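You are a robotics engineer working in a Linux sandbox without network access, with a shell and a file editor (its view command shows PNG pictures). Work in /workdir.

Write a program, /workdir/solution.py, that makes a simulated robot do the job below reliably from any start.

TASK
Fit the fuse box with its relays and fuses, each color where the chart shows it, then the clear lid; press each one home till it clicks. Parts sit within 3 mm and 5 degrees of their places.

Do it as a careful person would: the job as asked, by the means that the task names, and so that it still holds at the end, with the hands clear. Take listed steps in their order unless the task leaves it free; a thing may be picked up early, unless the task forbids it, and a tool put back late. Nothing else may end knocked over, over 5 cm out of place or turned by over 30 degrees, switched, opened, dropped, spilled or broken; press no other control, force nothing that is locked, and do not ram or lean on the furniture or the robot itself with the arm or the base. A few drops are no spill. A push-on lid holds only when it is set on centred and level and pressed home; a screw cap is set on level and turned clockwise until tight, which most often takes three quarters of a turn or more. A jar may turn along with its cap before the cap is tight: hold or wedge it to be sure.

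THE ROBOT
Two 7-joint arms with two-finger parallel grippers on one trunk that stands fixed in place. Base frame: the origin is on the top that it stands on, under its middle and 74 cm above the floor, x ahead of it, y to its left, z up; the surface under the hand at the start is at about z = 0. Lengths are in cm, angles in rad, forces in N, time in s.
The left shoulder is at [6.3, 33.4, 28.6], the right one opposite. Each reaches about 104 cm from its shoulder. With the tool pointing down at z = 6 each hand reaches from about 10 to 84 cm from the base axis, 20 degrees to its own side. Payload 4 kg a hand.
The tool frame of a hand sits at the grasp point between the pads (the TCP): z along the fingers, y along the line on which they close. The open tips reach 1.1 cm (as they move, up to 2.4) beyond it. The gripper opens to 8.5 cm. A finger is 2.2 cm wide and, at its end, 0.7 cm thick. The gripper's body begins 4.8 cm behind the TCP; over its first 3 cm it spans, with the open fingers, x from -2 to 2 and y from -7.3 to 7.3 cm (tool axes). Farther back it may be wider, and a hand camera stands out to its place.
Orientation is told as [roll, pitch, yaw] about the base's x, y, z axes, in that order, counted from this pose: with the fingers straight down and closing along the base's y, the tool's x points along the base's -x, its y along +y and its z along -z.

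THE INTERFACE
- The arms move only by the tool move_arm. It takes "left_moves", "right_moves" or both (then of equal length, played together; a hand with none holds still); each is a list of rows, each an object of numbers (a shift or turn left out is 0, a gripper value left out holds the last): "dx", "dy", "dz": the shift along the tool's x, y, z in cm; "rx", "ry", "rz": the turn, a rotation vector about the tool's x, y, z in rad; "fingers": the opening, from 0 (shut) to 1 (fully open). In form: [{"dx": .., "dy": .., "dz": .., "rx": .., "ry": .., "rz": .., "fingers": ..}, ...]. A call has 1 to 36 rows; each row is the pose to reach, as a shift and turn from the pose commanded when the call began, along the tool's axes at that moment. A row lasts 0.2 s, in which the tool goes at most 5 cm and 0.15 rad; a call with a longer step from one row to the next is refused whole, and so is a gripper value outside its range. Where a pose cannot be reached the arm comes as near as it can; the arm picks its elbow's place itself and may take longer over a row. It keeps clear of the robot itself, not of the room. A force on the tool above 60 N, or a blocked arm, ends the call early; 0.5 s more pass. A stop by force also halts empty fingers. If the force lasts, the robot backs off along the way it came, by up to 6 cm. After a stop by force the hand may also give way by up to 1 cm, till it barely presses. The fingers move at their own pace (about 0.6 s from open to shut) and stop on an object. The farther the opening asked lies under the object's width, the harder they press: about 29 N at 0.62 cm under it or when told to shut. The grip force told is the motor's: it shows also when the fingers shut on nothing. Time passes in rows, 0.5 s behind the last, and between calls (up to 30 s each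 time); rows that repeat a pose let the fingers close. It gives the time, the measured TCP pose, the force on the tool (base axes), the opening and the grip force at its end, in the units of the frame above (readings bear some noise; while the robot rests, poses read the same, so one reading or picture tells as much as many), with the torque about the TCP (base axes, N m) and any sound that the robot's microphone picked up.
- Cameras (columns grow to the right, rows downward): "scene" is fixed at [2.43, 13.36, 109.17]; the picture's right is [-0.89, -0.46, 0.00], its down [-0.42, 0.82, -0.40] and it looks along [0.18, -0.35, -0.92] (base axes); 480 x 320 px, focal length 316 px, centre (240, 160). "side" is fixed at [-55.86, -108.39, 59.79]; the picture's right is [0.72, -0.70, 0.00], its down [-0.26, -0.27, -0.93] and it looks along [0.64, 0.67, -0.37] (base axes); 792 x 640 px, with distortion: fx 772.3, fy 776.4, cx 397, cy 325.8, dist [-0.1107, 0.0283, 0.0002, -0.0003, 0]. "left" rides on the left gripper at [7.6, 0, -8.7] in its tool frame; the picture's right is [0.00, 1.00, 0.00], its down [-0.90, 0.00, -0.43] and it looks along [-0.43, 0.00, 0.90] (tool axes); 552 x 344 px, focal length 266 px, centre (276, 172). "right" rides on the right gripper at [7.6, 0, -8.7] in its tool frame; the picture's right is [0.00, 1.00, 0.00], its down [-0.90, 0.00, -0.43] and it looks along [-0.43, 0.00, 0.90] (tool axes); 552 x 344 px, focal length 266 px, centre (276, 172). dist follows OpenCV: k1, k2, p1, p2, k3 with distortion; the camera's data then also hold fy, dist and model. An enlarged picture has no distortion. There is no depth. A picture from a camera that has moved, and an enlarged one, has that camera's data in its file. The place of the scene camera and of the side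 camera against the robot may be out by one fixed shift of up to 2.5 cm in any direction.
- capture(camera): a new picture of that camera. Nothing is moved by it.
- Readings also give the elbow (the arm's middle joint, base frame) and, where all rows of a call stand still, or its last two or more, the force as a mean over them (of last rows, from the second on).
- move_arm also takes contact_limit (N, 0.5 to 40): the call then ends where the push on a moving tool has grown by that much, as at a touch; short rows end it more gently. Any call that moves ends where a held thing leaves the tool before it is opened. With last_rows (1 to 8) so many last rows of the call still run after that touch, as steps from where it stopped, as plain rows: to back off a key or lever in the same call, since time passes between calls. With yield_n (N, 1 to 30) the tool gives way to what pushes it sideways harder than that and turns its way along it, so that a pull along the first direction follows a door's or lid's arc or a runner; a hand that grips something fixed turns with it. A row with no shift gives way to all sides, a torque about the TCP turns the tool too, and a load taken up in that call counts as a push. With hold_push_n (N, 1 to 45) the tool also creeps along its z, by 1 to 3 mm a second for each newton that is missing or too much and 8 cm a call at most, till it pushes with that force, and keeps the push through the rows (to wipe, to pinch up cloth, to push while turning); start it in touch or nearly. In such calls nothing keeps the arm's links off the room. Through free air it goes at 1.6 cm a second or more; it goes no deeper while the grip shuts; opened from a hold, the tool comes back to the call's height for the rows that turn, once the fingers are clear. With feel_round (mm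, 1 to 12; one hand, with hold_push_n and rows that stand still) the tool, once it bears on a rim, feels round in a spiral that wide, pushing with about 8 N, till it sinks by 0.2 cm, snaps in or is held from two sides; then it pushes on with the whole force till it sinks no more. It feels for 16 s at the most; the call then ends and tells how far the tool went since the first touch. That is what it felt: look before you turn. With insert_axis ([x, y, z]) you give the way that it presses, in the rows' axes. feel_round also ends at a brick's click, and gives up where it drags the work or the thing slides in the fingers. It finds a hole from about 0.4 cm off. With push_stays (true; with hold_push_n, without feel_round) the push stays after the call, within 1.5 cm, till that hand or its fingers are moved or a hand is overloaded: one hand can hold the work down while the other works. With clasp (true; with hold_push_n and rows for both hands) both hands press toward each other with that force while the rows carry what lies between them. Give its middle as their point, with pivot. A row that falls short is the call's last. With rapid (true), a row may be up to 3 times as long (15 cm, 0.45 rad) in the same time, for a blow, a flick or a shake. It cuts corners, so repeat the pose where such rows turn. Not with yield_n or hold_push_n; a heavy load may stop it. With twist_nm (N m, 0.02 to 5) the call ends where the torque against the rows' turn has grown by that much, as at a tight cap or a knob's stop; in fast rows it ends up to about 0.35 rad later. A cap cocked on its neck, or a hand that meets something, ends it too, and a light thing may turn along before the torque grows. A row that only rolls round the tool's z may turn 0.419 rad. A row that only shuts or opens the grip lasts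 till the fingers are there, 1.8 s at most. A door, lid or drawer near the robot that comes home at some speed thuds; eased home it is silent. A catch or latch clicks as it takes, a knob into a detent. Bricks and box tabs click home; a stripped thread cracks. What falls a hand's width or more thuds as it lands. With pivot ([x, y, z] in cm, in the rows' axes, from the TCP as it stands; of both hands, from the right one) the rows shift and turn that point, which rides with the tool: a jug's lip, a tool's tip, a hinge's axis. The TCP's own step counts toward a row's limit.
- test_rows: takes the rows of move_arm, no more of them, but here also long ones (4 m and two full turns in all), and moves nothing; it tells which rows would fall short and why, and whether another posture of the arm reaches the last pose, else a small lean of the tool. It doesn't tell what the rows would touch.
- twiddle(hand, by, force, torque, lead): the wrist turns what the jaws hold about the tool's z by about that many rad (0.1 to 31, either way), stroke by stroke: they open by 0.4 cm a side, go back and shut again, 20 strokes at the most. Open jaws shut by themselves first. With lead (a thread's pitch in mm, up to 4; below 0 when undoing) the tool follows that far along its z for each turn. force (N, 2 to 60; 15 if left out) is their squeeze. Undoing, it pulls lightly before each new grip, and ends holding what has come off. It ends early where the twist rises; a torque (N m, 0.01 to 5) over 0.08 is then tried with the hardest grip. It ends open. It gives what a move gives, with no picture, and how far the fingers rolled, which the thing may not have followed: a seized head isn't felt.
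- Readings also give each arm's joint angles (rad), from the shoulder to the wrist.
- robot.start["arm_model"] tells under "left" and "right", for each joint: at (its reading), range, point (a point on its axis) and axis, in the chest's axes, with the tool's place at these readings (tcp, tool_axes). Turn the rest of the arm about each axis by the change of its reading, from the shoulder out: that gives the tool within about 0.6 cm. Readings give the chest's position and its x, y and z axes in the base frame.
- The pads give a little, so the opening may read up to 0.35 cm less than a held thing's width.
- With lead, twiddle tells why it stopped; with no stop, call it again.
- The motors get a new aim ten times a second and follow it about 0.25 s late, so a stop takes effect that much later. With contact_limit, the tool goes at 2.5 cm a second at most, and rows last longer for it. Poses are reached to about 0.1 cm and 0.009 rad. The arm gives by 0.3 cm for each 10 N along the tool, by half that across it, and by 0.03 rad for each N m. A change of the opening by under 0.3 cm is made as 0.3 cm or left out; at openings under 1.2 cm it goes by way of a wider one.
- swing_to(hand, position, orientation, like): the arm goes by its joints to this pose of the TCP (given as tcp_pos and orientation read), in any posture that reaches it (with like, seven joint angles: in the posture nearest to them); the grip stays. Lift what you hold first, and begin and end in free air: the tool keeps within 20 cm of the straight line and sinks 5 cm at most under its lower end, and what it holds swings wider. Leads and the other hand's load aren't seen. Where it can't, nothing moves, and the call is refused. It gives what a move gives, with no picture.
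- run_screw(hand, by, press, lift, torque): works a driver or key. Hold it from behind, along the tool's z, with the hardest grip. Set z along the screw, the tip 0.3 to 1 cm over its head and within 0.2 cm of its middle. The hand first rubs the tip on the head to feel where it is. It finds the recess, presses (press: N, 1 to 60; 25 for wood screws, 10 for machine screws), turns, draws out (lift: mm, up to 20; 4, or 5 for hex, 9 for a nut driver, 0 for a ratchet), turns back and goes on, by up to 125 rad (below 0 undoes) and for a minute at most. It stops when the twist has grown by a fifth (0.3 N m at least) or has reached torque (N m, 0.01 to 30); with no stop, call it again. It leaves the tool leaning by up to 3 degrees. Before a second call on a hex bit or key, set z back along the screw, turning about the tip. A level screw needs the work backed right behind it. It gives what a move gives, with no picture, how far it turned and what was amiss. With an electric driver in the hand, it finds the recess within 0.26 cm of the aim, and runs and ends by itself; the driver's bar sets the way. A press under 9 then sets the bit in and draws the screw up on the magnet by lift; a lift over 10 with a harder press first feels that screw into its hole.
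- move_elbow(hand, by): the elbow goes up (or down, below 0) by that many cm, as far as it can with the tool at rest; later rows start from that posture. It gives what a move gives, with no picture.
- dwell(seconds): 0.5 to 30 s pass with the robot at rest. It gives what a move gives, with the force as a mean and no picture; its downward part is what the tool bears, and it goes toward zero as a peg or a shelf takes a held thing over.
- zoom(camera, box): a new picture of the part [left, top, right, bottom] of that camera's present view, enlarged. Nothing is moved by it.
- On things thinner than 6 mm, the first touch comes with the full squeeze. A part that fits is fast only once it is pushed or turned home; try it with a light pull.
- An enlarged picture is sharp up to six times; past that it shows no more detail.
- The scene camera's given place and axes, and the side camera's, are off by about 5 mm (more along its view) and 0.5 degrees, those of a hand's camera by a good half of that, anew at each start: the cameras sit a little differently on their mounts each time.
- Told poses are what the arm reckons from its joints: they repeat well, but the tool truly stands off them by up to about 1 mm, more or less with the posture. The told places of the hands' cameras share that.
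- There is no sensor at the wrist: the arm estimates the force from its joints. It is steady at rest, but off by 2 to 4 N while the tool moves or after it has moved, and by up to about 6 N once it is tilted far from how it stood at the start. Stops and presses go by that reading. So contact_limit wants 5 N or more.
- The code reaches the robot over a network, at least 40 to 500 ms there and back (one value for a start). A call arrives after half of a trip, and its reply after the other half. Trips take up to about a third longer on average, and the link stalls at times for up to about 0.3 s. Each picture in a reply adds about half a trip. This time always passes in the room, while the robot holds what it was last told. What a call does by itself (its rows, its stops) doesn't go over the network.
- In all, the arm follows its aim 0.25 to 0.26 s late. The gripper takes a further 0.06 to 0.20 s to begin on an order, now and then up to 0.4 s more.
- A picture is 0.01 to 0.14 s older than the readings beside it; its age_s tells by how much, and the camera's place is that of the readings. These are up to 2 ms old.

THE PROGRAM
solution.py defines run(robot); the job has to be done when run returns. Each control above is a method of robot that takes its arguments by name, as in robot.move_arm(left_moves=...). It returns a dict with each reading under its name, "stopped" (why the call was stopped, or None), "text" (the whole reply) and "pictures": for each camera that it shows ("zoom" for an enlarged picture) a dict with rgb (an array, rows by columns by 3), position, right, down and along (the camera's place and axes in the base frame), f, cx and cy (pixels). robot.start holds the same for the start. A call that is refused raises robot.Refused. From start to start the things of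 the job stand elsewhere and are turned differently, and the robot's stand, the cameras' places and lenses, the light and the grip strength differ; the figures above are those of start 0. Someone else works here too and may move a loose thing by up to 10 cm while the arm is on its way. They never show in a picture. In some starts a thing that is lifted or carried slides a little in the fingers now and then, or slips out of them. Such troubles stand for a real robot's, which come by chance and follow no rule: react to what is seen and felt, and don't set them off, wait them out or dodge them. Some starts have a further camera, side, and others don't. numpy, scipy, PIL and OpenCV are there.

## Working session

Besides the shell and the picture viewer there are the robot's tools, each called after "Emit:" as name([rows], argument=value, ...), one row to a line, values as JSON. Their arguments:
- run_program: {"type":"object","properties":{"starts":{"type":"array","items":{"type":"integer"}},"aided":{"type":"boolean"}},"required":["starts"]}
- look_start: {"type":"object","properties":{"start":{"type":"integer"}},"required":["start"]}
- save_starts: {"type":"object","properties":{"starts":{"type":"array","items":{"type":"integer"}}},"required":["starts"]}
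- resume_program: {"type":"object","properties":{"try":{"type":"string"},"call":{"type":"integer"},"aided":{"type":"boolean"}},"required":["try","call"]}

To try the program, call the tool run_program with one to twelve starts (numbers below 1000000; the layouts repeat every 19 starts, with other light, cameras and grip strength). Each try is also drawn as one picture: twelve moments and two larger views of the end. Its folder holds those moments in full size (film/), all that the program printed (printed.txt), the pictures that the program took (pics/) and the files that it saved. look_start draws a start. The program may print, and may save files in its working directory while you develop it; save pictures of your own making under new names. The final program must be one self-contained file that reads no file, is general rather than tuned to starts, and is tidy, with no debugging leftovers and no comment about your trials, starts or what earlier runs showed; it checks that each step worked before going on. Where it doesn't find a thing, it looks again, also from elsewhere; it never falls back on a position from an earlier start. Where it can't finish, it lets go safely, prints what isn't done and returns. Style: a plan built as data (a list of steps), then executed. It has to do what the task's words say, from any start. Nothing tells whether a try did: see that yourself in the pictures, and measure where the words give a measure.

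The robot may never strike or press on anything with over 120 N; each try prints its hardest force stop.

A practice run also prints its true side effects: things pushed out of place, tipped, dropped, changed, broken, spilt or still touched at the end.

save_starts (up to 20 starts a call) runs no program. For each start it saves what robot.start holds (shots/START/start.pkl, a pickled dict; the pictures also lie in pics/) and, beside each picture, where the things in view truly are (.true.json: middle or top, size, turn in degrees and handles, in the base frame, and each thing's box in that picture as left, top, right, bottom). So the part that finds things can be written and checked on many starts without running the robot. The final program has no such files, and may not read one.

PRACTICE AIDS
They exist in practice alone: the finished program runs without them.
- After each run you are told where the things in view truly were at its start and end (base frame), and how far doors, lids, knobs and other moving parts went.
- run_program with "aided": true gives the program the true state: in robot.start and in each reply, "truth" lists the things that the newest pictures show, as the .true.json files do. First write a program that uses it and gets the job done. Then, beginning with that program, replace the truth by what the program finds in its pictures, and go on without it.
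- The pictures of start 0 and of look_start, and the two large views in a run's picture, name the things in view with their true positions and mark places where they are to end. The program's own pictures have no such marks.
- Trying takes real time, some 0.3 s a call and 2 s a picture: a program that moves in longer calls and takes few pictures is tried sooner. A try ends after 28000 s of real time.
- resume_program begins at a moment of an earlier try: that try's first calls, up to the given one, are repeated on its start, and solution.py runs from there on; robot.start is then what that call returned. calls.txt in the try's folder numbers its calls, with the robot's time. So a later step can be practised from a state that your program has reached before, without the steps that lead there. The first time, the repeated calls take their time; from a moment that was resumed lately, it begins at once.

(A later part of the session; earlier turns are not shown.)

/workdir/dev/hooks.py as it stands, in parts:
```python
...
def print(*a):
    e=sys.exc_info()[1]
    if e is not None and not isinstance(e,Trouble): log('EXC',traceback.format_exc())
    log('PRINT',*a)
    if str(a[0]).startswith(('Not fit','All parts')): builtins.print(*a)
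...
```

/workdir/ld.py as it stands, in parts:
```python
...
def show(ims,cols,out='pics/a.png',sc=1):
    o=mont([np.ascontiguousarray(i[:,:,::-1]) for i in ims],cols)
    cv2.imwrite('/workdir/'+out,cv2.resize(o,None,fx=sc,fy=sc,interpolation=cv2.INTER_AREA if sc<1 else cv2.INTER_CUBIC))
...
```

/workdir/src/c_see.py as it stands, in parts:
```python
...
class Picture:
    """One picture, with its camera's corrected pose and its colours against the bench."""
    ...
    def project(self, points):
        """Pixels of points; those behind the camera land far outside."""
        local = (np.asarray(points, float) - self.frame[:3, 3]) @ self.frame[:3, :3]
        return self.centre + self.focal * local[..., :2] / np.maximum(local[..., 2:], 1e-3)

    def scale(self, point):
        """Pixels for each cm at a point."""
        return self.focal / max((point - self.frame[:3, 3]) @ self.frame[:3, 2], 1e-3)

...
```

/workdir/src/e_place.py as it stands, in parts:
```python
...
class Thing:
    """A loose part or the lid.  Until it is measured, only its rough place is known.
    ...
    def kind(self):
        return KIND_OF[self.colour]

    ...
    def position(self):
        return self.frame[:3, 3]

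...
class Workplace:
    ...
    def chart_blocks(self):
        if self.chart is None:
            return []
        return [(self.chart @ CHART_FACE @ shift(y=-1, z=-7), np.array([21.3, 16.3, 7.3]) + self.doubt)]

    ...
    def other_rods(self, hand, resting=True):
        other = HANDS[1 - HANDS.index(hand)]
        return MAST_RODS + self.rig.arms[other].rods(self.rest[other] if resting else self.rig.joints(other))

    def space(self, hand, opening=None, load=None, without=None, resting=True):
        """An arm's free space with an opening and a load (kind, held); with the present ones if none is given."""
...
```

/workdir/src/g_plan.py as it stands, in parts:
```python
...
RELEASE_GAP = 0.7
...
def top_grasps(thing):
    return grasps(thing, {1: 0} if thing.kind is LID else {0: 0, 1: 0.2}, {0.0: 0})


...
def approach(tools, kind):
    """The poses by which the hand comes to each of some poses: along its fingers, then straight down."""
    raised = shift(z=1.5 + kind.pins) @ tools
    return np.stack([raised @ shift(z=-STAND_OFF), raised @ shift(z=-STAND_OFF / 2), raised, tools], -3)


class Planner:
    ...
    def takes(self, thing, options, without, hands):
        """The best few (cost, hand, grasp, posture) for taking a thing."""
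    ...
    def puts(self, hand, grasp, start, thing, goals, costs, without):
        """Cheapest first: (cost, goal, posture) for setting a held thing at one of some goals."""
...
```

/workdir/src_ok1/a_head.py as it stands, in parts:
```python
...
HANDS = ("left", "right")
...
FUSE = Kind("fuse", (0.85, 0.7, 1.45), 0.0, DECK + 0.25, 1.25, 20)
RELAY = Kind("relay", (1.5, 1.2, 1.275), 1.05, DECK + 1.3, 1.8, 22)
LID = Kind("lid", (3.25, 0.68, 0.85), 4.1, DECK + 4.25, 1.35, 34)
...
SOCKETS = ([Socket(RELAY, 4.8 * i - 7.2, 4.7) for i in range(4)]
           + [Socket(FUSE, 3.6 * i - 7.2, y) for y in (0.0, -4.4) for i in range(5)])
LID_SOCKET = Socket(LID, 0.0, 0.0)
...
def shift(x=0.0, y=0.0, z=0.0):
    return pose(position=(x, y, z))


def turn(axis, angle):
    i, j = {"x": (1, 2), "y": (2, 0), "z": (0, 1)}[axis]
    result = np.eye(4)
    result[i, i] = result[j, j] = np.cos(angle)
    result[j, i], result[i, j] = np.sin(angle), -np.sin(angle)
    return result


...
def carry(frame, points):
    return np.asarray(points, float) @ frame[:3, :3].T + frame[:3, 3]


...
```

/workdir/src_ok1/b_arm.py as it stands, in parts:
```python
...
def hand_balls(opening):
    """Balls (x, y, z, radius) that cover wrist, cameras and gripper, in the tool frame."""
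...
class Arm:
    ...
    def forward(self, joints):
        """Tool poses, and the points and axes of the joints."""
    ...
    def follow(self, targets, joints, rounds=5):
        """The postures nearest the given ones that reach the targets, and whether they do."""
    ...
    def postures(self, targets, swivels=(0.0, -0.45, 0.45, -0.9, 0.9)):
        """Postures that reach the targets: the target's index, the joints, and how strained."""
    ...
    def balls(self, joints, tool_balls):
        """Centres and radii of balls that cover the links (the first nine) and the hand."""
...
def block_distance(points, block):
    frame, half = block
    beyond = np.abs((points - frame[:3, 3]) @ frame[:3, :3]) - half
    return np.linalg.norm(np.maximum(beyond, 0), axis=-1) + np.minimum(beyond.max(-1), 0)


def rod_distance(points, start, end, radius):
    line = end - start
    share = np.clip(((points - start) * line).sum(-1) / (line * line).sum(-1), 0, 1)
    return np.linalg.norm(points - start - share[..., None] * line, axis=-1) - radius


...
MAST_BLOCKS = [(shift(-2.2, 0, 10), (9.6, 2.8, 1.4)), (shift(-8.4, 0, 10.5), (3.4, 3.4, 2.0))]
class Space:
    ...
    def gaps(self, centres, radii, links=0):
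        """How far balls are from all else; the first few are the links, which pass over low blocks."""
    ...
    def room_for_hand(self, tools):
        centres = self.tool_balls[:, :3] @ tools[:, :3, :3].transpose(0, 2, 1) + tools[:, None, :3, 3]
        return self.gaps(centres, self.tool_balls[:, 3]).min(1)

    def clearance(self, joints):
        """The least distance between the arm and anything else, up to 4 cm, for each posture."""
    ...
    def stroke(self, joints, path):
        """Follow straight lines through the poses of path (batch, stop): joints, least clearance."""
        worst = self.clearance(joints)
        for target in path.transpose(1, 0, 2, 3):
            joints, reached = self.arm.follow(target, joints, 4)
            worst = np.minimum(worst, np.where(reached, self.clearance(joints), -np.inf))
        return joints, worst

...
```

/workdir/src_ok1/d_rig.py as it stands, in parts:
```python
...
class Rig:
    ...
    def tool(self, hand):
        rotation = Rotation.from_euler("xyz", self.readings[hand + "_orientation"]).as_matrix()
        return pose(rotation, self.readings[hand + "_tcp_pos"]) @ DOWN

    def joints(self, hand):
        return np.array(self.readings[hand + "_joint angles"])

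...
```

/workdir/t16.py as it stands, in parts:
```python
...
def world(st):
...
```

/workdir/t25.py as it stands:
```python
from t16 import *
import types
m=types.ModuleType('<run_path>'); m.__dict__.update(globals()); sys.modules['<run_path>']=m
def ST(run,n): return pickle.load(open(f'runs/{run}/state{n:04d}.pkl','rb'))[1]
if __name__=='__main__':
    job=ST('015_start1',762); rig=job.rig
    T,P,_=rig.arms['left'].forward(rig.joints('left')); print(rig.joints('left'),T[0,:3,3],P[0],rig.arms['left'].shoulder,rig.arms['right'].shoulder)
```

View /workdir/pics/a.png

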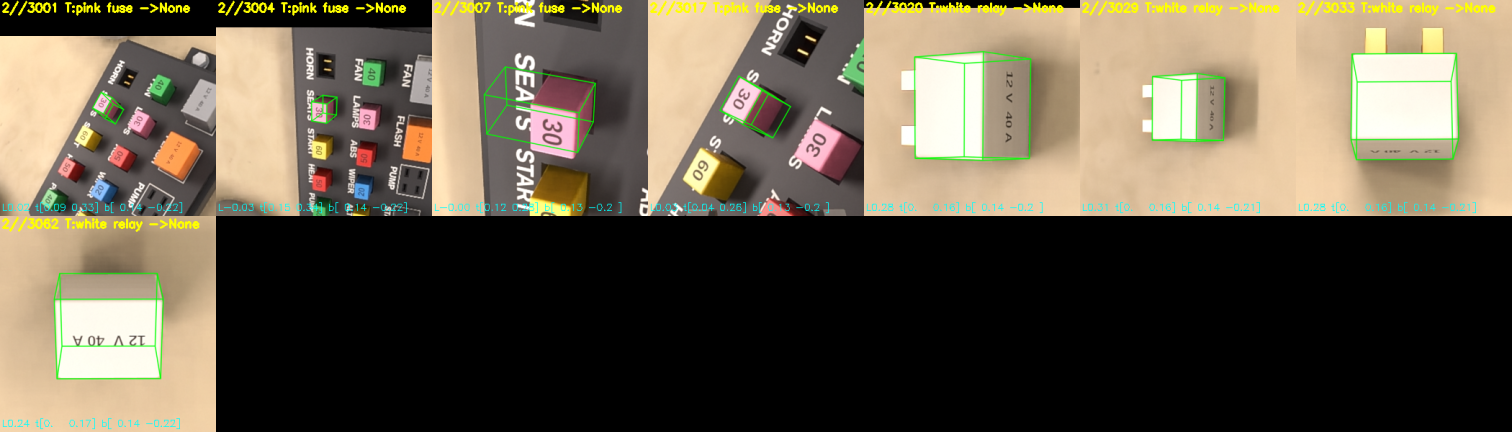

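```bash
cd /workdir; cat > t42.py <<'P'
from t25 import *
job=ST('022_start2',1462); place=job.place; pl=job.planner
print([(str(t),t.position.round(1).tolist(),t.measured,t.sought,t.dubious) for t in place.loose]); print(xyz(place.box),[ (h,j.round(2)) for h,j in place.shunned])
so=SOCKETS[9]; home=place.box@shift(so.x,so.y,so.kind.seat); print(home[:3,3])
t=[t for t in place.loose if t.colour=='blue'][0]
there=Thing('blue',shift(33,6,1.45),True)
homes=np.array([home,home@turn('z',np.pi)])
for h in HANDS:
    for cost,_,g,take in pl.takes(there,top_grasps(there),t,[h]):
        tools=homes@np.linalg.inv(g.held); sp=place.space(h,g.width+RELEASE_GAP,None,t)
        print(h,g.width,round(cost,1),sp.room_for_hand(tools),next(pl.puts(h,g,take,there,homes,np.zeros(2),t),[None])[0])
P
python3 t42.py; grep -A18 "^2\b" ov.txt | head -30
```

```text
[('pink fuse', [31.6, -2.1, 0.8], False, False, False), ('yellow fuse', [26.2, -7.3, 0.8], False, False, False), ('blue fuse', [21.7, -21.0, 0.8], False, False, False), ('green fuse', [28.5, -20.7, 0.7], True, False, False), ('red fuse', [1.9, -23.7, 0.8], False, False, False), ('lid', [40.3, 52.8, 5.5], False, False, False), ('orange relay', [16.0, -12.0, 1.4], False, False, False), ('white relay', [18.2, -13.1, 1.4], False, False, False)]
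[ 18.9  16.9 -90. ] [('right', array([ 0.88,  0.81,  0.63,  1.86, -0.61,  1.46,  0.1 ])), ('right', array([ 0.17,  0.57,  0.  ,  2.06, -0.46,  1.15,  1.63])), ('left', array([-0.82,  0.31,  0.  ,  1.93, -0.19,  0.82,  0.27])), ('left', array([-0.68,  0.26,  0.  ,  2.02, -0.02,  0.7 , -0.76])), ('right', array([ 0.69,  0.63, -0.77,  1.64,  0.48,  1.07,  1.54])), ('right', array([-0.21,  0.81,  0.  ,  1.91, -0.66,  1.18,  2.81])), ('right', array([ 0.5 ,  0.65,  0.  ,  1.64, -0.06,  1.25,  0.78])), ('right', array([ 1.33,  0.7 ,  0.  ,  1.34, -0.  ,  1.11, -1.33])), ('right', array([ 0.67,  0.67,  0.  ,  2.2 , -1.97,  0.65, -0.36])), ('right', array([ 0.93,  0.73, -0.67,  1.46,  0.48,  1.12, -1.7 ])), ('right', array([ 0.86,  0.67, -0.73,  1.6 ,  0.49,  1.06, -0.15])), ('right', array([ 1.27,  0.49,  0.  ,  1.74, -0.  ,  0.92,  0.3 ]))]
[14.501 24.136  4.25 ]
left 1.7 0.0 [0.477 0.477] None
left 1.7 0.0 [0.477 0.477] None
left 1.4 0.2 [0.465 0.465] None
left 1.4 0.2 [0.465 0.465] None
right 1.7 0.0 [ 0.477 -1.489] None
right 1.7 0.0 [-1.489  0.477] None
right 1.4 0.2 [-1.632  0.465] None
right 1.4 0.2 [ 0.465 -1.632] None
```

```bash
cd /workdir; cat >> t42.py <<'P'
print({h:a.shoulder for h,a in job.rig.arms.items()}, place.rest)
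for h in HANDS:
    arm=job.rig.arms[h]
    for g in top_grasps(there):
        tools=homes[:1]@np.linalg.inv(g.held); sp=place.space(h,g.width+RELEASE_GAP,None,t)
        paths=approach(tools,FUSE)
        idx,j,st=arm.postures(paths[:,0])
        print(h,g.width,'cam at',carry(tools[0],(8.4,0,-10)).round(1),'hand room',[sp.room_for_hand(p[None])[0].round(2) for p in paths[0]],len(idx))
        for q in j:
            out=[]
            for tgt in paths[0]:
                q2,ok=arm.follow(tgt,q,4); q=q2[0]
                c,r=arm.balls(q,sp.tool_balls); gap=sp.gaps(c,r,8)[0]; k=gap.argmin()
                out.append((bool(ok[0]),sp.clearance(q)[0].round(2),int(k),gap[k].round(2)))
            print('    ',q.round(2),out)
P
python3 t42.py | tail -n +12 | sed 's/np.float64//g'; head -c 1500 ov.txt
```

```text
{'left': array([ 5.977, 33.002, 28.58 ]), 'right': array([  6.003, -32.998,  28.58 ])} {'left': array([-0.9  , -0.25 ,  0.   ,  1.85 ,  0.   ,  1.542,  1.5  ]), 'right': array([-0.5  , -0.25 , -0.   ,  1.85 , -0.   ,  1.542,  1.5  ])}
left 1.7 cam at [22.9 24.1 16.8] hand room [(13.88), (10.13), (1.98), (0.48)] 0
left 1.7 cam at [ 6.1 24.1 16.8] hand room [(13.88), (10.13), (1.98), (0.48)] 0
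left 1.4 cam at [14.5 32.5 16.8] hand room [(13.87), (10.12), (1.96), (0.47)] 0
left 1.4 cam at [14.5 15.7 16.8] hand room [(13.87), (10.12), (1.96), (0.47)] 0
right 1.7 cam at [22.9 24.1 16.8] hand room [(0.94), (0.85), (0.83), (0.48)] 5
     [ 1.42  0.87  0.    1.32 -0.    0.96 -1.42] [(True, (-0.43), 8, (-0.43)), (True, (-0.61), 8, (-0.61)), (True, (-0.72), 8, (-0.72)), (True, (-0.75), 8, (-0.75))]
     [ 1.14  0.94 -0.55  1.3   0.52  1.04 -1.77] [(True, (-0.44), 8, (-0.44)), (True, (-0.61), 8, (-0.61)), (True, (-0.73), 8, (-0.73)), (True, (-0.75), 8, (-0.75))]
     [ 1.71  0.91  0.56  1.33 -0.51  1.04 -1.07] [(True, (-0.43), 8, (-0.43)), (True, (-0.6), 8, (-0.6)), (True, (-0.72), 8, (-0.72)), (True, (-0.74), 8, (-0.74))]
     [ 0.97  1.12 -1.03  1.29  0.95  1.24 -2.03] [(True, (-0.44), 8, (-0.44)), (True, (-0.62), 8, (-0.62)), (True, (-0.73), 8, (-0.73)), (True, (-0.76), 8, (-0.76))]
     [ 1.91  1.07  1.06  1.34 -0.94  1.25 -0.81] [(True, (-5.02), 3, (-5.02)), (True, (-5.7), 3, (-5.7)), (True, (-6.07), 3, (-6.07)), (True, (-6.12), 3, (-6.12))]
right 1.7 cam at [ 6.1 24.1 16.8] hand room [(-2.59), (-2.25), (-1.49), (-1.49)] 5
     [ 1.42  0.87  0.    1.32 -0.    0.96  1.72] [(True, (-2.59), 28, (-2.59)), (True, (-2.25), 28, (-2.25)), (True, (-1.49), 28, (-1.49)), (True, (-1.49), 28, (-1.49))]
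     [ 1.14  0.94 -0.55  1.3   0.52  1.04  1.37] [(True, (-2.59), 28, (-2.59)), (True, (-2.25), 28, (-2.25)), (True, (-1.49), 28, (-1.49)), (True, (-1.49), 28, (-1.49))]
     [ 1.71  0.91  0.56  1.33 -0.51  1.04  2.08] [(True, (-2.59), 28, (-2.59)), (True, (-2.25), 28, (-2.25)), (True, (-1.49), 28, (-1.49)), (True, (-1.49), 28, (-1.49))]
     [ 0.97  1.12 -1.03  1.29  0.96  1.24  1.11] [(True, (-2.59), 28, (-2.59)), (True, (-2.25), 28, (-2.25)), (True, (-1.49), 28, (-1.49)), (True, (-1.49), 28, (-1.49))]
     [ 1.91  1.07  1.06  1.34 -0.94  1.25  2.33] [(True, (-5.02), 3, (-5.02)), (True, (-5.7), 3, (-5.7)), (True, (-6.07), 3, (-6.07)), (True, (-6.12), 3, (-6.12))]
right 1.4 cam at [14.5 32.5 16.8] hand room [(-2.27), (-2.35), (-1.63), (-1.63)] 5
     [ 1.42  0.87  0.    1.32 -0.    0.96  0.15] [(True, (-2.27), 18, (-2.27)), (True, (-2.35), 18, (-2.35)), (True, (-1.63), 18, (-1.63)), (True, (-1.63), 18, (-1.63))]
     [ 1.14  0.94 -0.55  1.3   0.52  1.04 -0.2 ] [(True, (-2.27), 18, (-2.27)), (True, (-2.35), 18, (-2.35)), (True, (-1.63), 18, (-1.63)), (True, (-1.63), 18, (-1.63))]
     [ 1.71  0.91  0.56  1.33 -0.51  1.04  0.5 ] [(True, (-2.27), 18, (-2.27)), (True, (-2.35), 18, (-2.35)), (True, (-1.63), 18, (-1.63)), (True, (-1.63), 18, (-1.63))]
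     [ 0.97  1.12 -1.03  1.29  0.95  1.24 -0.46] [(True, (-2.27), 18, (-2.27)), (True, (-2.35), 18, (-2.35)), (True, (-1.63), 18, (-1.63)), (True, (-1.63), 18, (-1.63))]
     [ 1.91  1.07  1.06  1.34 -0.94  1.25  0.76] [(True, (-5.02), 3, (-5.02)), (True, (-5.71), 3, (-5.71)), (True, (-6.07), 3, (-6.07)), (True, (-6.12), 3, (-6.12))]
right 1.4 cam at [14.5 15.7 16.8] hand room [(0.94), (0.85), (0.83), (0.47)] 3
     [ 1.71  0.91  0.56  1.33 -0.51  1.04 -2.64] [(True, (-0.42), 8, (-0.42)), (True, (-0.59), 8, (-0.59)), (True, (-0.7), 8, (-0.7)), (True, (-0.73), 8, (-0.73))]
     [ 0.97  1.12 -1.03  1.29  0.96  1.24  2.68] [(True, (-0.43), 8, (-0.43)), (True, (-0.61), 8, (-0.61)), (True, (-0.72), 8, (-0.72)), (True, (-0.75), 8, (-0.75))]
     [ 1.91  1.07  1.06  1.34 -0.94  1.25 -2.38] [(True, (-5.01), 3, (-5.01)), (True, (-5.69), 3, (-5.69)), (True, (-6.06), 3, (-6.06)), (True, (-6.11), 3, (-6.11))]
== 0 [54.11, -5.07, 34.48] [35.32, -51.79, 35.93] [0.0, 0.0, 0.0] [-0.0, -0.0, 28.58] [6.0, 33.0, -12.83] [6.0, -33.0, -12.83] {'scene': ((320, 480), 315.8, False), 'right': ((344, 552), 266.0, False), 'left': ((344, 552), 266.0, False), 'side': ((640, 792), 772.3, True)} [  2.43  13.36 109.17]
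    blue fuse [16.8, -57.3, 0.7] [1.7, 1.4, 2.9] -128.0 90 {}
    blue fuse [44.5, -45.3, 0.7] [1.7, 1.4, 2.9] 147.0 90 {}
    clear lid [35.7, 22.1, 2.9] [21.6, 15.6, 5.8] -107.0 0 {}
    fuse chart [60.1, -13.0, 13.3] [42.0, 19.3, 26.5] -94.0 0 {}
    gray relay [15.7, 4.9, 1.2] [3.0, 2.4, 3.6] -90.0 90 {}
    gray relay [41.9, 2.4, 1.2] [3.0, 2.4, 3.6] -59.0 90 {}
    green fuse [32.4, -30.2, 0.7] [1.7, 1.4, 2.9] 127.0 90 {}
    green fuse [45.0, -17.7, 0.7] [1.7, 1.4, 2.9] -94.0 90 {}
    orange relay [11.6, -14.3, 1.2] [3.0, 2.4, 3.6] -142.0 90 {}
    pink fuse [19.2, -27.4, 0.7] [1.7, 1.4, 2.9] -5.0 90 {}
    pink fuse [36.0, -22.3, 0.7] [1.7, 1.4, 2.9] 175.0 90 {}
    red fuse [19.4, -8.3, 0.7] [1.7, 1.4, 2.9] 96.0 90 {}
    red fuse [39.7, -11.1, 0.7] [1.7, 1.4, 2.9] -45.0 90 {}
    white relay [18.9, 13.4, 1.2] [3.0, 2.4, 3.6] 20.0 90 {}
    yellow fuse [14.9, -0.5, 0.7] [1.7, 1.4, 2.9] 38.0 90 {}
    yellow fuse [34.5, -42.2, 0.7] [1.7, 1.4, 2.9] -2.0 90 {}
== 1 [37.65, -0.22, 25.62] [45.85, -48.44, 29.24] [0.002, 0.0, 0.001] [0.01, 0.01, 28.58] [6.0, 33.0, -12.83] [6.0, -33.0, -12.83] {'scene': ((320, 480), 288.0, False), 'right': ((344, 552), 266.0, False), 'left': ((344, 5
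```

```bash
cd /workdir; cat > t43.py <<'P'
from t25 import *
for st in range(19):
    rig,place,things,sc=world(st)
    out=[]
    for so in SOCKETS+[LID_SOCKET]:
        col={FUSE:'blue',RELAY:'gray',LID:'black'}[so.kind]
        home=place.box@shift(so.x,so.y,so.kind.seat); there=Thing(col,home,True); best=-9
        for h in HANDS:
            for g in top_grasps(there):
                sp=place.space(h,g.width+RELEASE_GAP,None,None); sp.blocks=place.fence+MAST_BLOCKS+place.chart_blocks()
                paths=approach(g.tool[None],so.kind); idx,j,_=rig.arms[h].postures(paths[:,0])
                if len(idx): best=max(best,sp.stroke(j,paths[idx,1:])[1].max())
        out.append(best)
    print(st,xyz(place.box),[round(float(place.rest[h][0]),1) for h in HANDS],np.round(out,1))
P
python3 t43.py; grep "arm would meet" runs/022_start2/log.txt | cut -c1-420 | head -3
```

```text
0 [ 28.9  -7.5 -91.1] [-0.5, -0.9] [4. 4. 4. 4. 4. 4. 4. 4. 4. 4. 4. 4. 4. 4. 4.]
1 [ 23.8  -7.8 -88.9] [-0.5, -0.9] [4. 4. 4. 4. 4. 4. 4. 4. 4. 4. 4. 4. 4. 4. 4.]
2 [ 18.7  17.1 -90.8] [-0.9, -0.5] [ 4.   4.   4.   4.   2.9  4.   4.   4.   4.  -0.9  1.2  3.6  4.   4.   4. ]
3 [ 52.8   6.8 179.2] [-0.9, -0.9] [4. 4. 4. 4. 4. 4. 4. 4. 4. 4. 4. 4. 4. 4. 4.]
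4 [ 28.6  26.  -86.3] [-0.9, -0.3] [4.  4.  4.  4.  0.7 4.  4.  4.  4.  0.7 4.  4.  4.  4.  4. ]
5 [ 52.5   6.4 178.5] [-0.9, -0.9] [4. 4. 4. 4. 4. 4. 4. 4. 4. 4. 4. 4. 4. 4. 4.]
6 [ 23.5   2.3 -89.3] [-0.9, -0.9] [4. 4. 4. 4. 4. 4. 4. 4. 4. 4. 4. 4. 4. 4. 4.]
7 [ 23.1  -7.7 -91.8] [-0.5, -0.9] [4. 4. 4. 4. 4. 4. 4. 4. 4. 4. 4. 4. 4. 4. 4.]
8 [ 52.    6.4 179.3] [-0.9, -0.9] [4. 4. 4. 4. 4. 4. 4. 4. 4. 4. 4. 4. 4. 4. 4.]
9 [  51.5    6.2 -176.1] [-0.9, -0.9] [4. 4. 4. 4. 4. 4. 4. 4. 4. 4. 4. 4. 4. 4. 4.]
10 [ 52.7   6.6 178.5] [-0.9, -0.9] [4. 4. 4. 4. 4. 4. 4. 4. 4. 4. 4. 4. 4. 4. 4.]
11 [  51.8    6.6 -177.5] [-0.9, -0.9] [4. 4. 4. 4. 4. 4. 4. 4. 4. 4. 4. 4. 4. 4. 4.]
12 [ 52.3   6.1 178.9] [-0.9, -0.9] [4. 4. 4. 4. 4. 4. 4. 4. 4. 4. 4. 4. 4. 4. 4.]
13 [ 28.4  -7.2 -89.3] [-0.5, -0.9] [4. 4. 4. 4. 4. 4. 4. 4. 4. 4. 4. 4. 4. 4. 4.]
14 [ 52.7   6.3 177.5] [-0.9, -0.9] [4. 4. 4. 4. 4. 4. 4. 4. 4. 4. 4. 4. 4. 4. 4.]
15 [ 28.7  15.9 -87.5] [-0.9, -0.3] [4. 4. 4. 4. 4. 4. 4. 4. 4. 4. 4. 4. 4. 4. 4.]
16 [ 23.5  -7.4 -93.2] [-0.5, -0.9] [4. 4. 4. 4. 4. 4. 4. 4. 4. 4. 4. 4. 4. 4. 4.]
17 [ 28.4   2.9 -90.7] [-0.9, -0.7] [4. 4. 4. 4. 4. 4. 4. 4. 4. 4. 4. 4. 4. 4. 4.]
18 [ 28.6   6.2 -88.2] [-0.9, -0.9] [4. 4. 4. 4. 4. 4. 4. 4. 4. 4. 4. 4. 4. 4. 4.]
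[266 528s 550r]   MISS right [ 0.15  0.62 -0.63 -0.01  0.01  0.  ] [12.72 44.46 10.45] [ 1.16  1.11 -0.12  1.05 -1.    0.81  1.77] [-1.1, -3.1, 3.0] ["right hand out of reach, approached as far as the arm can: row 6 (row 6: the arm would meet the robot's body; short by 0.9 cm and 0.017 rad)"]
[270 538s 559r]   MISS right [-0.1   0.6  -0.62 -0.01  0.    0.01] [12.81 44.33 10.25] [ 1.02  1.15 -0.45  1.04 -0.62  0.68  1.59] [-2.6, -0.6, 2.7] ["right hand out of reach, approached as far as the arm can: row 15 (row 15: the arm would meet the robot's body; short by 0.8 cm and 0.017 rad)"]
[292 579s 599r]   MISS right [-0.54  0.45 -1.02 -0.01 -0.01 -0.01] [13.04 43.84 15.05] [ 0.87  1.2  -0.9   1.03  0.07  0.68  1.14] [-0.6, -2.2, 2.9] ["right hand out of reach, approached as far as the arm can: row 9 (row 9: the arm would meet the robot's body; short by 1.2 cm and 0.017 rad)"]
```

```bash
cd /workdir; python3 t16.py 2; cat > t44.py <<'P'
from t25 import *
job=ST('022_start2',256); place=job.place; rig=job.rig
print(rig.joints('left'))
T,P,_=rig.arms['left'].forward(place.rest['left']); print(P[0].round(1),T[0,:3,3])
for q in ([ 1.16,1.11,-0.12,1.05,-1.,0.81,1.77],[ 1.02,1.15,-0.45,1.04,-0.62,0.68,1.59],[ 0.87,1.2,-0.9,1.03,0.07,0.68,1.14],[ 1.25,1.08,-0.03,0.93,-0.78,0.89,-1.63],[ 1.29,1.13,0.26,1.12,-1.48,1.03,2.03]):
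    arm=rig.arms['right']; T,P,_=arm.forward(q)
    c,r=arm.balls(q,hand_balls(4.2)); c=c[0]
    print('wrist',P[0,5].round(1),'elbow',P[0,3].round(1),'tcp',T[0,:3,3].round(1))
    for k,rod in enumerate(place.other_rods('right')):
        d=rod_distance(c,*rod)-r; i=d.argmin()
        if d[i]<8: print('   rod',k,'ball',i,c[i].round(1),'gap',d[i].round(1),'axis dist',(d[i]+r[i]+rod[2]).round(1))
    for k,b in enumerate(MAST_BLOCKS):
        d=block_distance(c,b)-r; i=d.argmin()
        if d[i]<8: print('   block',k,'ball',i,d[i].round(1))
P
python3 t44.py; awk -F'[][ ]' '$2>=337 && $2<=400' runs/022_start2/log.txt | grep -E "MOVE|PRINT" | cut -c1-200; grep -A16 "^== 2 " ov.txt | cut -c1-90
```

```text
2 [ 18.7  17.1 -90.8] 0.92 RRR L6LR RRR RRR L6R RRR LLR RRR RRR RRRR RRR RR sRRR LRR LR 76.5 [1.174 1.724 0.06 ]
[-0.892 -0.25   0.009  1.85   0.     1.543  1.503]
[[ 6.  33.  15.7]
 [ 5.6 33.3 28.6]
 [ 1.8 29.7 49. ]
 [-0.9 25.2 69.4]
 [12.5 41.1 68.7]
 [19.1 49.4 68.4]
 [19.1 49.4 51.7]] [19.144 49.379 37.478]
wrist [28.3 26.7 30.1] elbow [21.5  1.3 47.4] tcp [12.4 44.5 10.4]
   rod 3 ball 19 [12.9 37.7 14.9] gap 0.5 axis dist 8.3
   rod 4 ball 18 [15.8 36.2 24.8] gap 2.0 axis dist 11.3
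wrist [28.7 26.6 30.5] elbow [26.5 -0.7 46. ] tcp [13.2 44.6 10.7]
   rod 3 ball 20 [12.  39.2 13.5] gap 1.1 axis dist 8.6
   rod 4 ball 18 [16.4 36.2 25.1] gap 2.4 axis dist 11.7
wrist [28.8 26.3 35. ] elbow [31.8 -3.6 44.3] tcp [13.2 43.7 14.7]
   rod 3 ball 20 [12.1 38.3 17.6] gap 0.6 axis dist 8.1
   rod 4 ball 18 [16.4 35.6 29.3] gap 1.8 axis dist 11.1
   rod 6 ball 28 [20.9 39.6 29.3] gap 5.9 axis dist 15.7
wrist [25.8 29.5 35.1] elbow [18.2  2.1 48.4] tcp [12.2 44.6 11.8]
   rod 3 ball 29 [12.2 38.3 17. ] gap 0.4 axis dist 8.2
   rod 4 ball 11 [19.2 36.8 23.8] gap 3.5 axis dist 14.9
   rod 6 ball 8 [25.8 29.5 35.1] gap 7.9 axis dist 21.9
wrist [30.2 24.8 27.4] elbow [17.1  3.5 46.4] tcp [13.2 43.9  9.8]
   rod 3 ball 20 [12.2 38.2 12.2] gap 0.7 axis dist 8.2
   rod 4 ball 18 [17.4 34.6 23.4] gap 3.7 axis dist 13.0
[339 677s 698r] PRINT fit socket 2: the right hand did not get there: it fell short
[352 690s 719r] MOVE orange relay [ 7.1  49.72  1.2 ] left -> [33.   6.   1.2] side cost 5.5 slant 0.50 w 3.0
[367 730s 765r] MOVE orange relay [33.   6.   1.2] left -> [33.   18.    2.33] up cost 6.0 slant 0.87 w 3.0
[382 786s 817r] MOVE orange relay [33.   18.    2.33] right -> [23.6  19.34  5.3 ] up cost 2.9 slant 0.00 w 3.0
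== 2 [48.62, 24.29, 30.27] [44.61, -11.15, 27.04] [0.0, 0.0, 0.0] [-0.01, -0.0, 28.58] [6.
    blue fuse [13.3, 0.2, 0.7] [1.7, 1.4, 2.9] 152.0 90 {}
    blue fuse [21.6, -20.8, 0.7] [1.7, 1.4, 2.9] -23.0 90 {}
    clear lid [40.4, 53.1, 2.9] [21.6, 15.6, 5.8] 57.0 0 {}
    fuse chart [51.1, 11.0, 13.3] [42.0, 19.3, 26.5] -84.0 0 {}
    gray relay [7.0, 11.2, 1.2] [3.0, 2.4, 3.6] 166.0 90 {}
    gray relay [23.3, 36.1, 1.2] [3.0, 2.4, 3.6] -16.0 90 {}
    green fuse [5.0, -7.5, 0.7] [1.7, 1.4, 2.9] -30.0 90 {}
    green fuse [28.4, -20.7, 0.7] [1.7, 1.4, 2.9] -114.0 90 {}
    orange relay [6.7, 50.1, 1.2] [3.0, 2.4, 3.6] 42.0 90 {}
    pink fuse [31.7, -2.0, 0.7] [1.7, 1.4, 2.9] 110.0 90 {}
    pink fuse [33.1, 11.7, 0.7] [1.7, 1.4, 2.9] -83.0 90 {}
    red fuse [1.8, -23.5, 0.7] [1.7, 1.4, 2.9] -37.0 90 {}
    red fuse [9.3, 5.3, 0.7] [1.7, 1.4, 2.9] 157.0 90 {}
    white relay [32.3, 35.5, 1.2] [3.0, 2.4, 3.6] -101.0 90 {}
    yellow fuse [26.2, -7.1, 0.7] [1.7, 1.4, 2.9] 169.0 90 {}
    yellow fuse [29.7, 27.9, 0.7] [1.7, 1.4, 2.9] 55.0 90 {}
```

```bash
cd /workdir; awk -F'[][ ]' '$2>=542 && $2<=600' runs/022_start7/log.txt | cut -c1-200 | head -24; echo; awk -F'[][ ]' '$2>=836 && $2<=960' runs/022_start8/log.txt | cut -c1-200 | head -50; echo;  awk -F'[][ ]' '$2>=618 && $2<=768' runs/022_start2/log.txt | cut -c1-200 | head -50
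```

```text
[542 1034s 1204r] DROP gray relay [ 30.42 -14.7   12.63] -> [([-7.3, 4.6, 4.8], 0), ([6.6, 6.6, 5.8], 0)]
[542 1034s 1204r] PRINT fit socket 4: forced drop
[545 1046s 1215r]   note gray new [('gray', 33.5, -16.1, 1.4)] gone [] moved []
[564 1056s 1233r]   note new [] gone [('gray', 33.4, -16.1, 1.4)] moved []
[564 1056s 1233r] PRINT fit socket 4: the gray relay is not where it was
[567 1060s 1239r]   note gray new [('gray', 33.6, -16.0, 1.4)] gone [] moved []
[587 1072s 1260r]   note new [] gone [('gray', 33.4, -16.1, 1.4)] moved []
[587 1072s 1260r] PRINT fit socket 4: the gray relay is not where it was
[591 1077s 1266r]   note gray new [('gray', 33.6, -16.0, 1.4)] gone [] moved []

[836 1714s 1873r] DROP pink fuse [56.46  6.06 15.86] -> [([22.8, 14.5, 0.7], 90), ([0.4, 1.6, 4.7], 90)]
[836 1714s 1873r] PRINT fit socket 6: forced drop
[840 1721s 1881r]   note pink new [('pink', 51.8, 5.0, 4.8)] gone [] moved []
[859 1732s 1901r]   measure pink fit=0.65 certain=True | true pink fuse d=[ 0.02 -0.16  0.  ] zz=-1.000 xx=-1.000 tilt=90
[868 1749s 1924r]   FREE pink fit=0.74 [51.72  4.58  4.7 ] [0. 1. 0.] | true pink fuse d=[ 0.02 -0.12  0.  ] zz=-1.000 xx=-1.000 tilt=90
[868 1749s 1928r] MOVE pink fuse [51.72  4.58  4.7 ] left -> [45.  21.   0.7] side cost 2.2 slant 0.00 w 1.7
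[872 1763s 1940r]   measure pink fit=0.56 certain=False | true pink fuse d=[-0.01 -0.1   0.  ] zz=-1.000 xx=-1.000 tilt=90
[874 1769s 1945r]   lower 10 h=0.30 calls=2
[874 1769s 1945r] PRINT fit socket 6: the left hand met something on its way down
[875 1770s 1947r] MOVE pink fuse [51.69  4.6   4.7 ] left -> [45.  21.   0.7] side cost 2.4 slant 0.00 w 1.7
[879 1776s 1953r]   measure pink fit=0.55 certain=False | true pink fuse d=[-0.   -0.09  0.  ] zz=-1.000 xx=-1.000 tilt=90
[881 1782s 1956r]   lower 10 h=0.33 calls=2
[881 1782s 1956r] PRINT fit socket 6: the left hand met something on its way down
[885 1788s 1965r]   measure pink fit=0.61 certain=False | true pink fuse d=[ 0.02 -0.15  0.  ] zz=-1.000 xx=-1.000 tilt=90
[894 1805s 1988r]   FREE pink fit=0.75 [51.69  4.59  4.7 ] [0. 1. 0.] | true pink fuse d=[-0.01 -0.11  0.  ] zz=-1.000 xx=-1.000 tilt=90
[894 1805s 1990r] MOVE pink fuse [51.69  4.59  4.7 ] left -> [27.   3.   0.7] side cost 2.8 slant 0.00 w 1.7
[898 1819s 2004r]   measure pink fit=0.52 certain=False | true pink fuse d=[-0.04 -0.11  0.  ] zz=-1.000 xx=-1.000 tilt=90
[900 1825s 2008r]   lower 10 h=0.33 calls=2
[900 1825s 2008r] PRINT fit socket 6: the left hand met something on its way down
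[904 1830s 2015r]   measure pink fit=0.67 certain=True | true pink fuse d=[ 0.03 -0.08  0.  ] zz=-1.000 xx=-1.000 tilt=90
[913 1843s 2032r]   FREE pink fit=0.71 [51.71  4.61  4.7 ] [0. 1. 0.] | true pink fuse d=[ 0.01 -0.09  0.  ] zz=-1.000 xx=-1.000 tilt=90
[913 1843s 2034r] MOVE pink fuse [51.71  4.61  4.7 ] left -> [60.  21.   0.7] side cost 2.8 slant 0.00 w 1.7
[917 1854s 2044r]   measure pink fit=0.56 certain=False | true pink fuse d=[-0.01 -0.09  0.  ] zz=-1.000 xx=-1.000 tilt=90
[919 1860s 2048r]   lower 10 h=0.31 calls=2
[919 1860s 2048r] PRINT fit socket 6: the left hand met something on its way down
[923 1866s 2055r]   measure pink fit=0.61 certain=False | true pink fuse d=[ 0.04 -0.13  0.  ] zz=-1.000 xx=-1.000 tilt=90
[932 1881s 2072r]   FREE pink fit=0.73 [51.7   4.59  4.7 ] [0. 1. 0.] | true pink fuse d=[ 0.   -0.11  0.  ] zz=-1.000 xx=-1.000 tilt=90
[932 1881s 2074r] MOVE pink fuse [51.7   4.59  4.7 ] left -> [45.  21.   0.7] side cost 2.7 slant 0.50 w 1.7
[936 1892s 2084r]   measure pink fit=0.43 certain=False | true pink fuse d=[ 0.   -0.05  0.  ] zz=-1.000 xx=-1.000 tilt=90
[937 1897s 2087r]   lower 10 h=0.15 calls=1
[938 1898s 2089r]   lower 8 h=1.65 calls=1
[938 1898s 2089r] PRINT fit socket 6: the fingers met something above the pink fuse
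[938 1898s 2089r] STEP fit socket 7
[942 1904s 2094r]   measure pink fit=0.63 certain=False | true pink fuse d=[ 0.   -0.09  0.  ] zz=-1.000 xx=-1.000 tilt=90
[951 1919s 2111r]   FREE pink fit=0.78 [51.73  4.59  4.7 ] [0. 1. 0.] | true pink fuse d=[ 0.03 -0.11  0.  ] zz=-1.000 xx=-1.000 tilt=90
[951 1919s 2113r] MOVE pink fuse [51.73  4.59  4.7 ] left -> [45.  21.   0.7] side cost 2.9 slant 0.00 w 1.7
[955 1932s 2125r]   measure pink fit=0.54 certain=False | true pink fuse d=[-0.   -0.08  0.  ] zz=-1.000 xx=-1.000 tilt=90
[957 1938s 2130r]   lower 10 h=0.32 calls=2
[957 1938s 2130r] PRINT fit socket 7: the left hand met something on its way down

[618 1277s 1357r] DROP white relay [26.52 17.   12.67] -> [([-0.1, 10.4, 1.2], 90)]
[618 1277s 1357r] PRINT fit socket 3: forced drop
[622 1288s 1369r]   note white new [('white', 30.1, 16.9, 1.4)] gone [] moved []
[640 1299s 1388r]   measure white fit=0.60 certain=True | true white relay d=[ 0.95 -0.05  0.  ] zz=-1.000 xx=-1.000 tilt=90
[640 1299s 1390r] MOVE white relay [29.72 16.93  1.2 ] left -> [ 18.  -12.    1.2] side cost 3.3 slant 0.00 w 3.0
[644 1305s 1397r]   measure white fit=0.62 certain=True | true white relay d=[ 0.99 -0.03  0.  ] zz=-1.000 xx=-1.000 tilt=90
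[646 1312s 1403r]   lower 8 h=-0.02 calls=1
[647 1313s 1404r]   grip 3.01
[651 1321s 1413r]   heard thud
[651 1321s 1413r]   stopped stopped in row 7 (left hand): the held thing left the tool; the commanded pose is now the measured one
[651 1321s 1413r]   MISS left [ 0.01  0.08 -4.64 -0.   -0.   -0.  ] [ 17.98 -11.92  10.1 ] [ 0.87  0.73 -0.69  1.72  0.57  0.91  1.33] [-0.7, 0.3, 0.7] []
[651 1321s 1413r] PRINT fit socket 3: the left hand did not get there: stopped in row 7 (left hand): the held thing left the tool; the commanded pose is now the measured one
[656 1328s 1422r]   note white new [('white', 18.7, -12.5, 1.4)] gone [] moved []
[674 1338s 1441r]   measure white fit=0.64 certain=True | true white relay d=[ 1.08 -0.04  0.  ] zz=-1.000 xx=-1.000 tilt=90
[674 1338s 1449r] MOVE white relay [ 18.36 -12.23   1.2 ] right -> [36.   -9.    2.33] up cost 4.5 slant 0.87 w 3.0
[678 1350s 1461r]   measure white fit=0.59 certain=False | true white relay d=[ 1.2  -0.09  0.08] zz=-0.000 xx=-1.000 tilt=90
[678 1350s 1461r]   COLOUR white -> None
[678 1350s 1461r] PRINT fit socket 3: the white relay is not as it was
[678 1350s 1466r] MOVE white relay [ 18.47 -12.28   1.28] right -> [36.  -9.   1.2] side cost 6.1 slant 0.75 w 3.0
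[682 1364s 1481r]   measure white fit=0.80 certain=True | true white relay d=[ 1.1  -0.02  0.  ] zz=-1.000 xx=-1.000 tilt=90
[682 1364s 1481r]   COLOUR white -> None
[682 1364s 1481r] PRINT fit socket 3: the white relay is not as it was
[685 1372s 1491r]   measure white fit=0.58 certain=True | true white relay d=[ 1.07 -0.04  0.  ] zz=-1.000 xx=-1.000 tilt=90
[694 1382s 1509r]   FREE white fit=0.89 [ 18.34 -12.25   1.2 ] [0. 1. 0.] | true white relay d=[ 1.06 -0.06  0.  ] zz=-1.000 xx=-1.000 tilt=90
[694 1382s 1509r]   COLOUR white -> None
[694 1382s 1509r]   COLOUR white -> None
[694 1382s 1509r]   COLOUR white -> None
[694 1382s 1509r] PRINT fit socket 3: the white relay is not to be made out
[697 1392s 1517r]   measure gray fit=0.57 certain=True | true gray relay d=[ 0.09 -0.    0.  ] zz=1.000 xx=1.000 tilt=90
[700 1394s 1520r]   measure gray fit=0.63 certain=True | true gray relay d=[0.15 0.07 0.  ] zz=1.000 xx=1.000 tilt=90
[732 1428s 1565r]   note white new [('gray', 42.8, 62.1, 5.4), ('white', 39.0, 59.1, 5.4), ('gray', 38.5, 48.5, 5.4)] gone [] moved []
[734 1433s 1570r]   note new [] gone [('gray', 42.8, 62.1, 5.4), ('white', 39.0, 59.1, 5.4), ('gray', 38.5, 48.5, 5.4)] moved []
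[734 1433s 1570r] PRINT fit socket 3: the white relay is not where it was
[765 1467s 1613r]   note white new [('white', 38.9, 59.1, 5.4), ('gray', 42.8, 62.1, 5.4), ('gray', 38.4, 48.5, 5.4)] gone [] moved []
[767 1470s 1618r]   note new [] gone [('white', 38.9, 59.1, 5.4), ('gray', 42.8, 62.1, 5.4)] moved []
[767 1470s 1618r] PRINT fit socket 3: the white relay is not where it was
[767 1470s 1618r] STEP fit socket 4
[767 1470s 1619r] MOVE gray relay [23.3  35.66  1.2 ] right -> [36.  -9.   1.2] side cost 4.7 slant 0.50 w 3.0
```

```bash
cd /workdir; python3 - <<'P'
from t25 import *
ims=[]
for f in sorted(glob.glob('runs/022_start8/free0868*'))+sorted(glob.glob('runs/022_start7/note05[46]*'))[:3]:
    p,d=PK(f); print(f,p.shape); ims.append(cv2.resize(p.rgb,(552,344)))
show(ims,3,sc=.9)
P
```

```text
runs/022_start8/free0868_00868.pkl (344, 552)
runs/022_start8/free0868_10868.pkl (344, 552)
runs/022_start8/free0868_20868.pkl (344, 552)
runs/022_start7/note0545.pkl (320, 480)
runs/022_start7/note0564.pkl (344, 552)
runs/022_start7/note0567.pkl (320, 480)
```

View /workdir/pics/a.png

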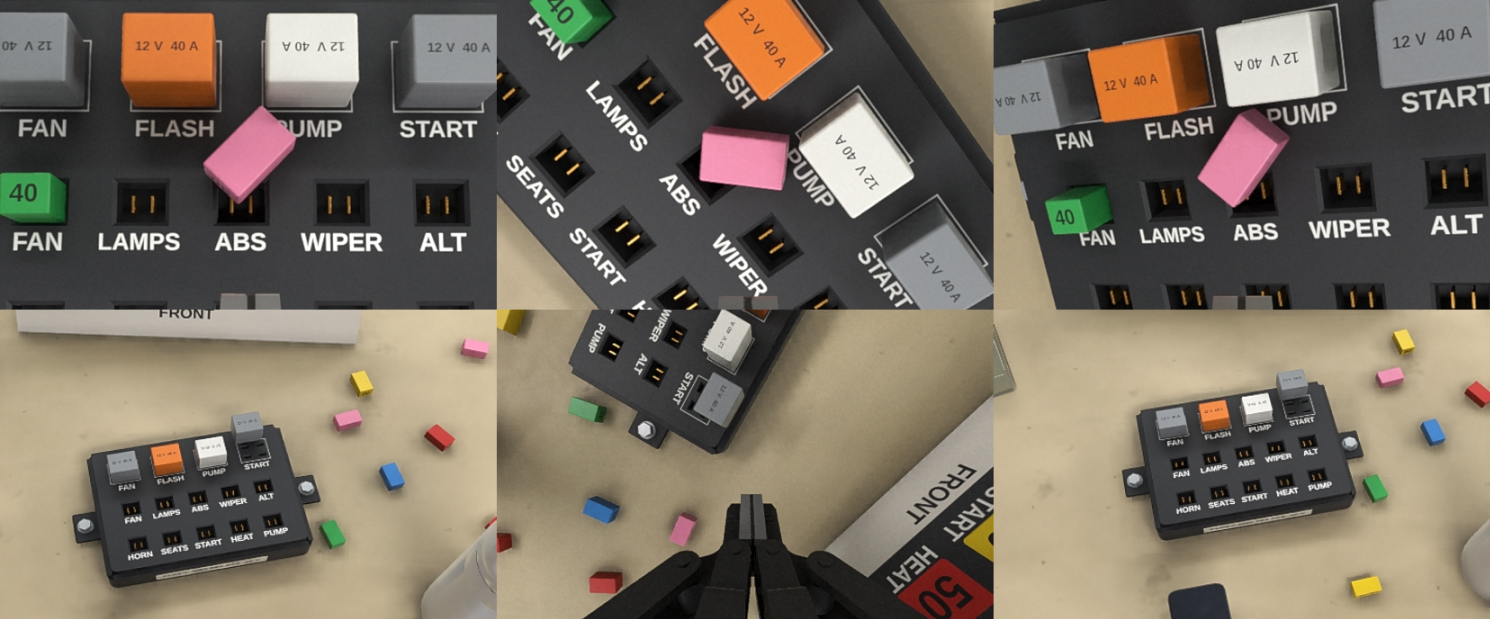

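```bash
cd /workdir; python3 - <<'P'
from t25 import *
ims=[]
for s,c0,box in ((5,1596,(52.5,6.4)),(6,1658,(23.5,2.3)),(15,1653,(28.7,15.9))):
    fs=sorted(glob.glob(f'runs/022_start{s}/pics/*_left.json')+glob.glob(f'runs/022_start{s}/pics/*_right.json'),key=lambda f:int(f.split('/')[-1].split('_')[0]))
    print(s,len(fs),fs[0],fs[-1])
print(open('runs/022_start5/calls.txt').read().split('\n')[1590:1604])
print(open('runs/022_start5/pics/998_left.json').read())
P
```

```text
5 402 runs/022_start5/pics/000_left.json runs/022_start5/pics/2242_left.json
6 560 runs/022_start6/pics/000_left.json runs/022_start6/pics/2725_right.json
15 614 runs/022_start15/pics/000_left.json runs/022_start15/pics/2825_left.json
['1591 2981.4 s move_arm', '1592 2982.6 s dwell', '1593 2983.8 s move_arm', '1594 2985.0 s move_arm', '1595 2985.1 s capture', '1596 2985.3 s capture', '1597 2989.2 s swing_to', '1598 2992.9 s swing_to', '1599 2993.0 s capture', '1600 2993.2 s zoom', '1601 2993.5 s zoom', '1602 2993.8 s zoom', '1603 2994.1 s zoom', '1604 2994.3 s zoom']
{"position": [57.4, 15.02, 25.6], "right": [-0.1958, -0.9035, 0.3813], "down": [-0.8872, 0.3289, 0.3237], "along": [-0.4179, -0.2748, -0.8659], "f": 266.0, "cx": 276.0, "cy": 172.0, "age_s": 0.045}
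```

```bash
cd /workdir; cat > t45.py <<'P'
from t25 import *
def J(f):
    d=json.load(open(f)); d['rgb']=cv2.imread(f[:-5]+'.png')[:,:,::-1]; return Picture(d,np.eye(4))
if __name__=='__main__':
  ims=[]
  for s,c0,box in ((5,1610,(52.5,6.4)),(6,1680,(23.5,2.3)),(15,1670,(28.7,15.9))):
    fs=[f for f in glob.glob(f'runs/022_start{s}/pics/*_left.json')+glob.glob(f'runs/022_start{s}/pics/*_right.json') if int(f.split('/')[-1].split('_')[0])>c0]
    out=[]
    for f in fs:
        d=json.load(open(f)); v=np.array([*box,6])-d['position']; r=np.linalg.norm(v); c=v@d['along']/r
        if c>.93: out.append((r,f))
    out.sort(); used=[]
    for r,f in out:
        if any(abs(r-u)<.5 for u in used): continue
        used.append(r); p=J(f); u=p.project(np.array([*box,6.])).astype(int); k=int(15*p.scale(np.array([*box,6.])))
        cr=np.pad(p.rgb,((k,k),(k,k),(0,0)))[u[1]:u[1]+2*k,u[0]:u[0]+2*k]; ims.append(cv2.resize(cr,(380,380),interpolation=cv2.INTER_CUBIC)); print(f,round(r))
        if len(used)==4: break
    while len(ims)%4: ims.append(ims[-1]*0)
  show(ims,4)
P
python3 t45.py
```

```text
runs/022_start5/pics/1663_left.json 27
runs/022_start5/pics/1992_left.json 35
runs/022_start5/pics/2128_left.json 36
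runs/022_start5/pics/1688_left.json 37
runs/022_start6/pics/2554_right.json 24
runs/022_start6/pics/2337_right.json 25
runs/022_start6/pics/1733_left.json 27
runs/022_start6/pics/2490_left.json 29
runs/022_start15/pics/1971_right.json 24
runs/022_start15/pics/2070_right.json 25
runs/022_start15/pics/1717_left.json 27
runs/022_start15/pics/1686_right.json 27
```

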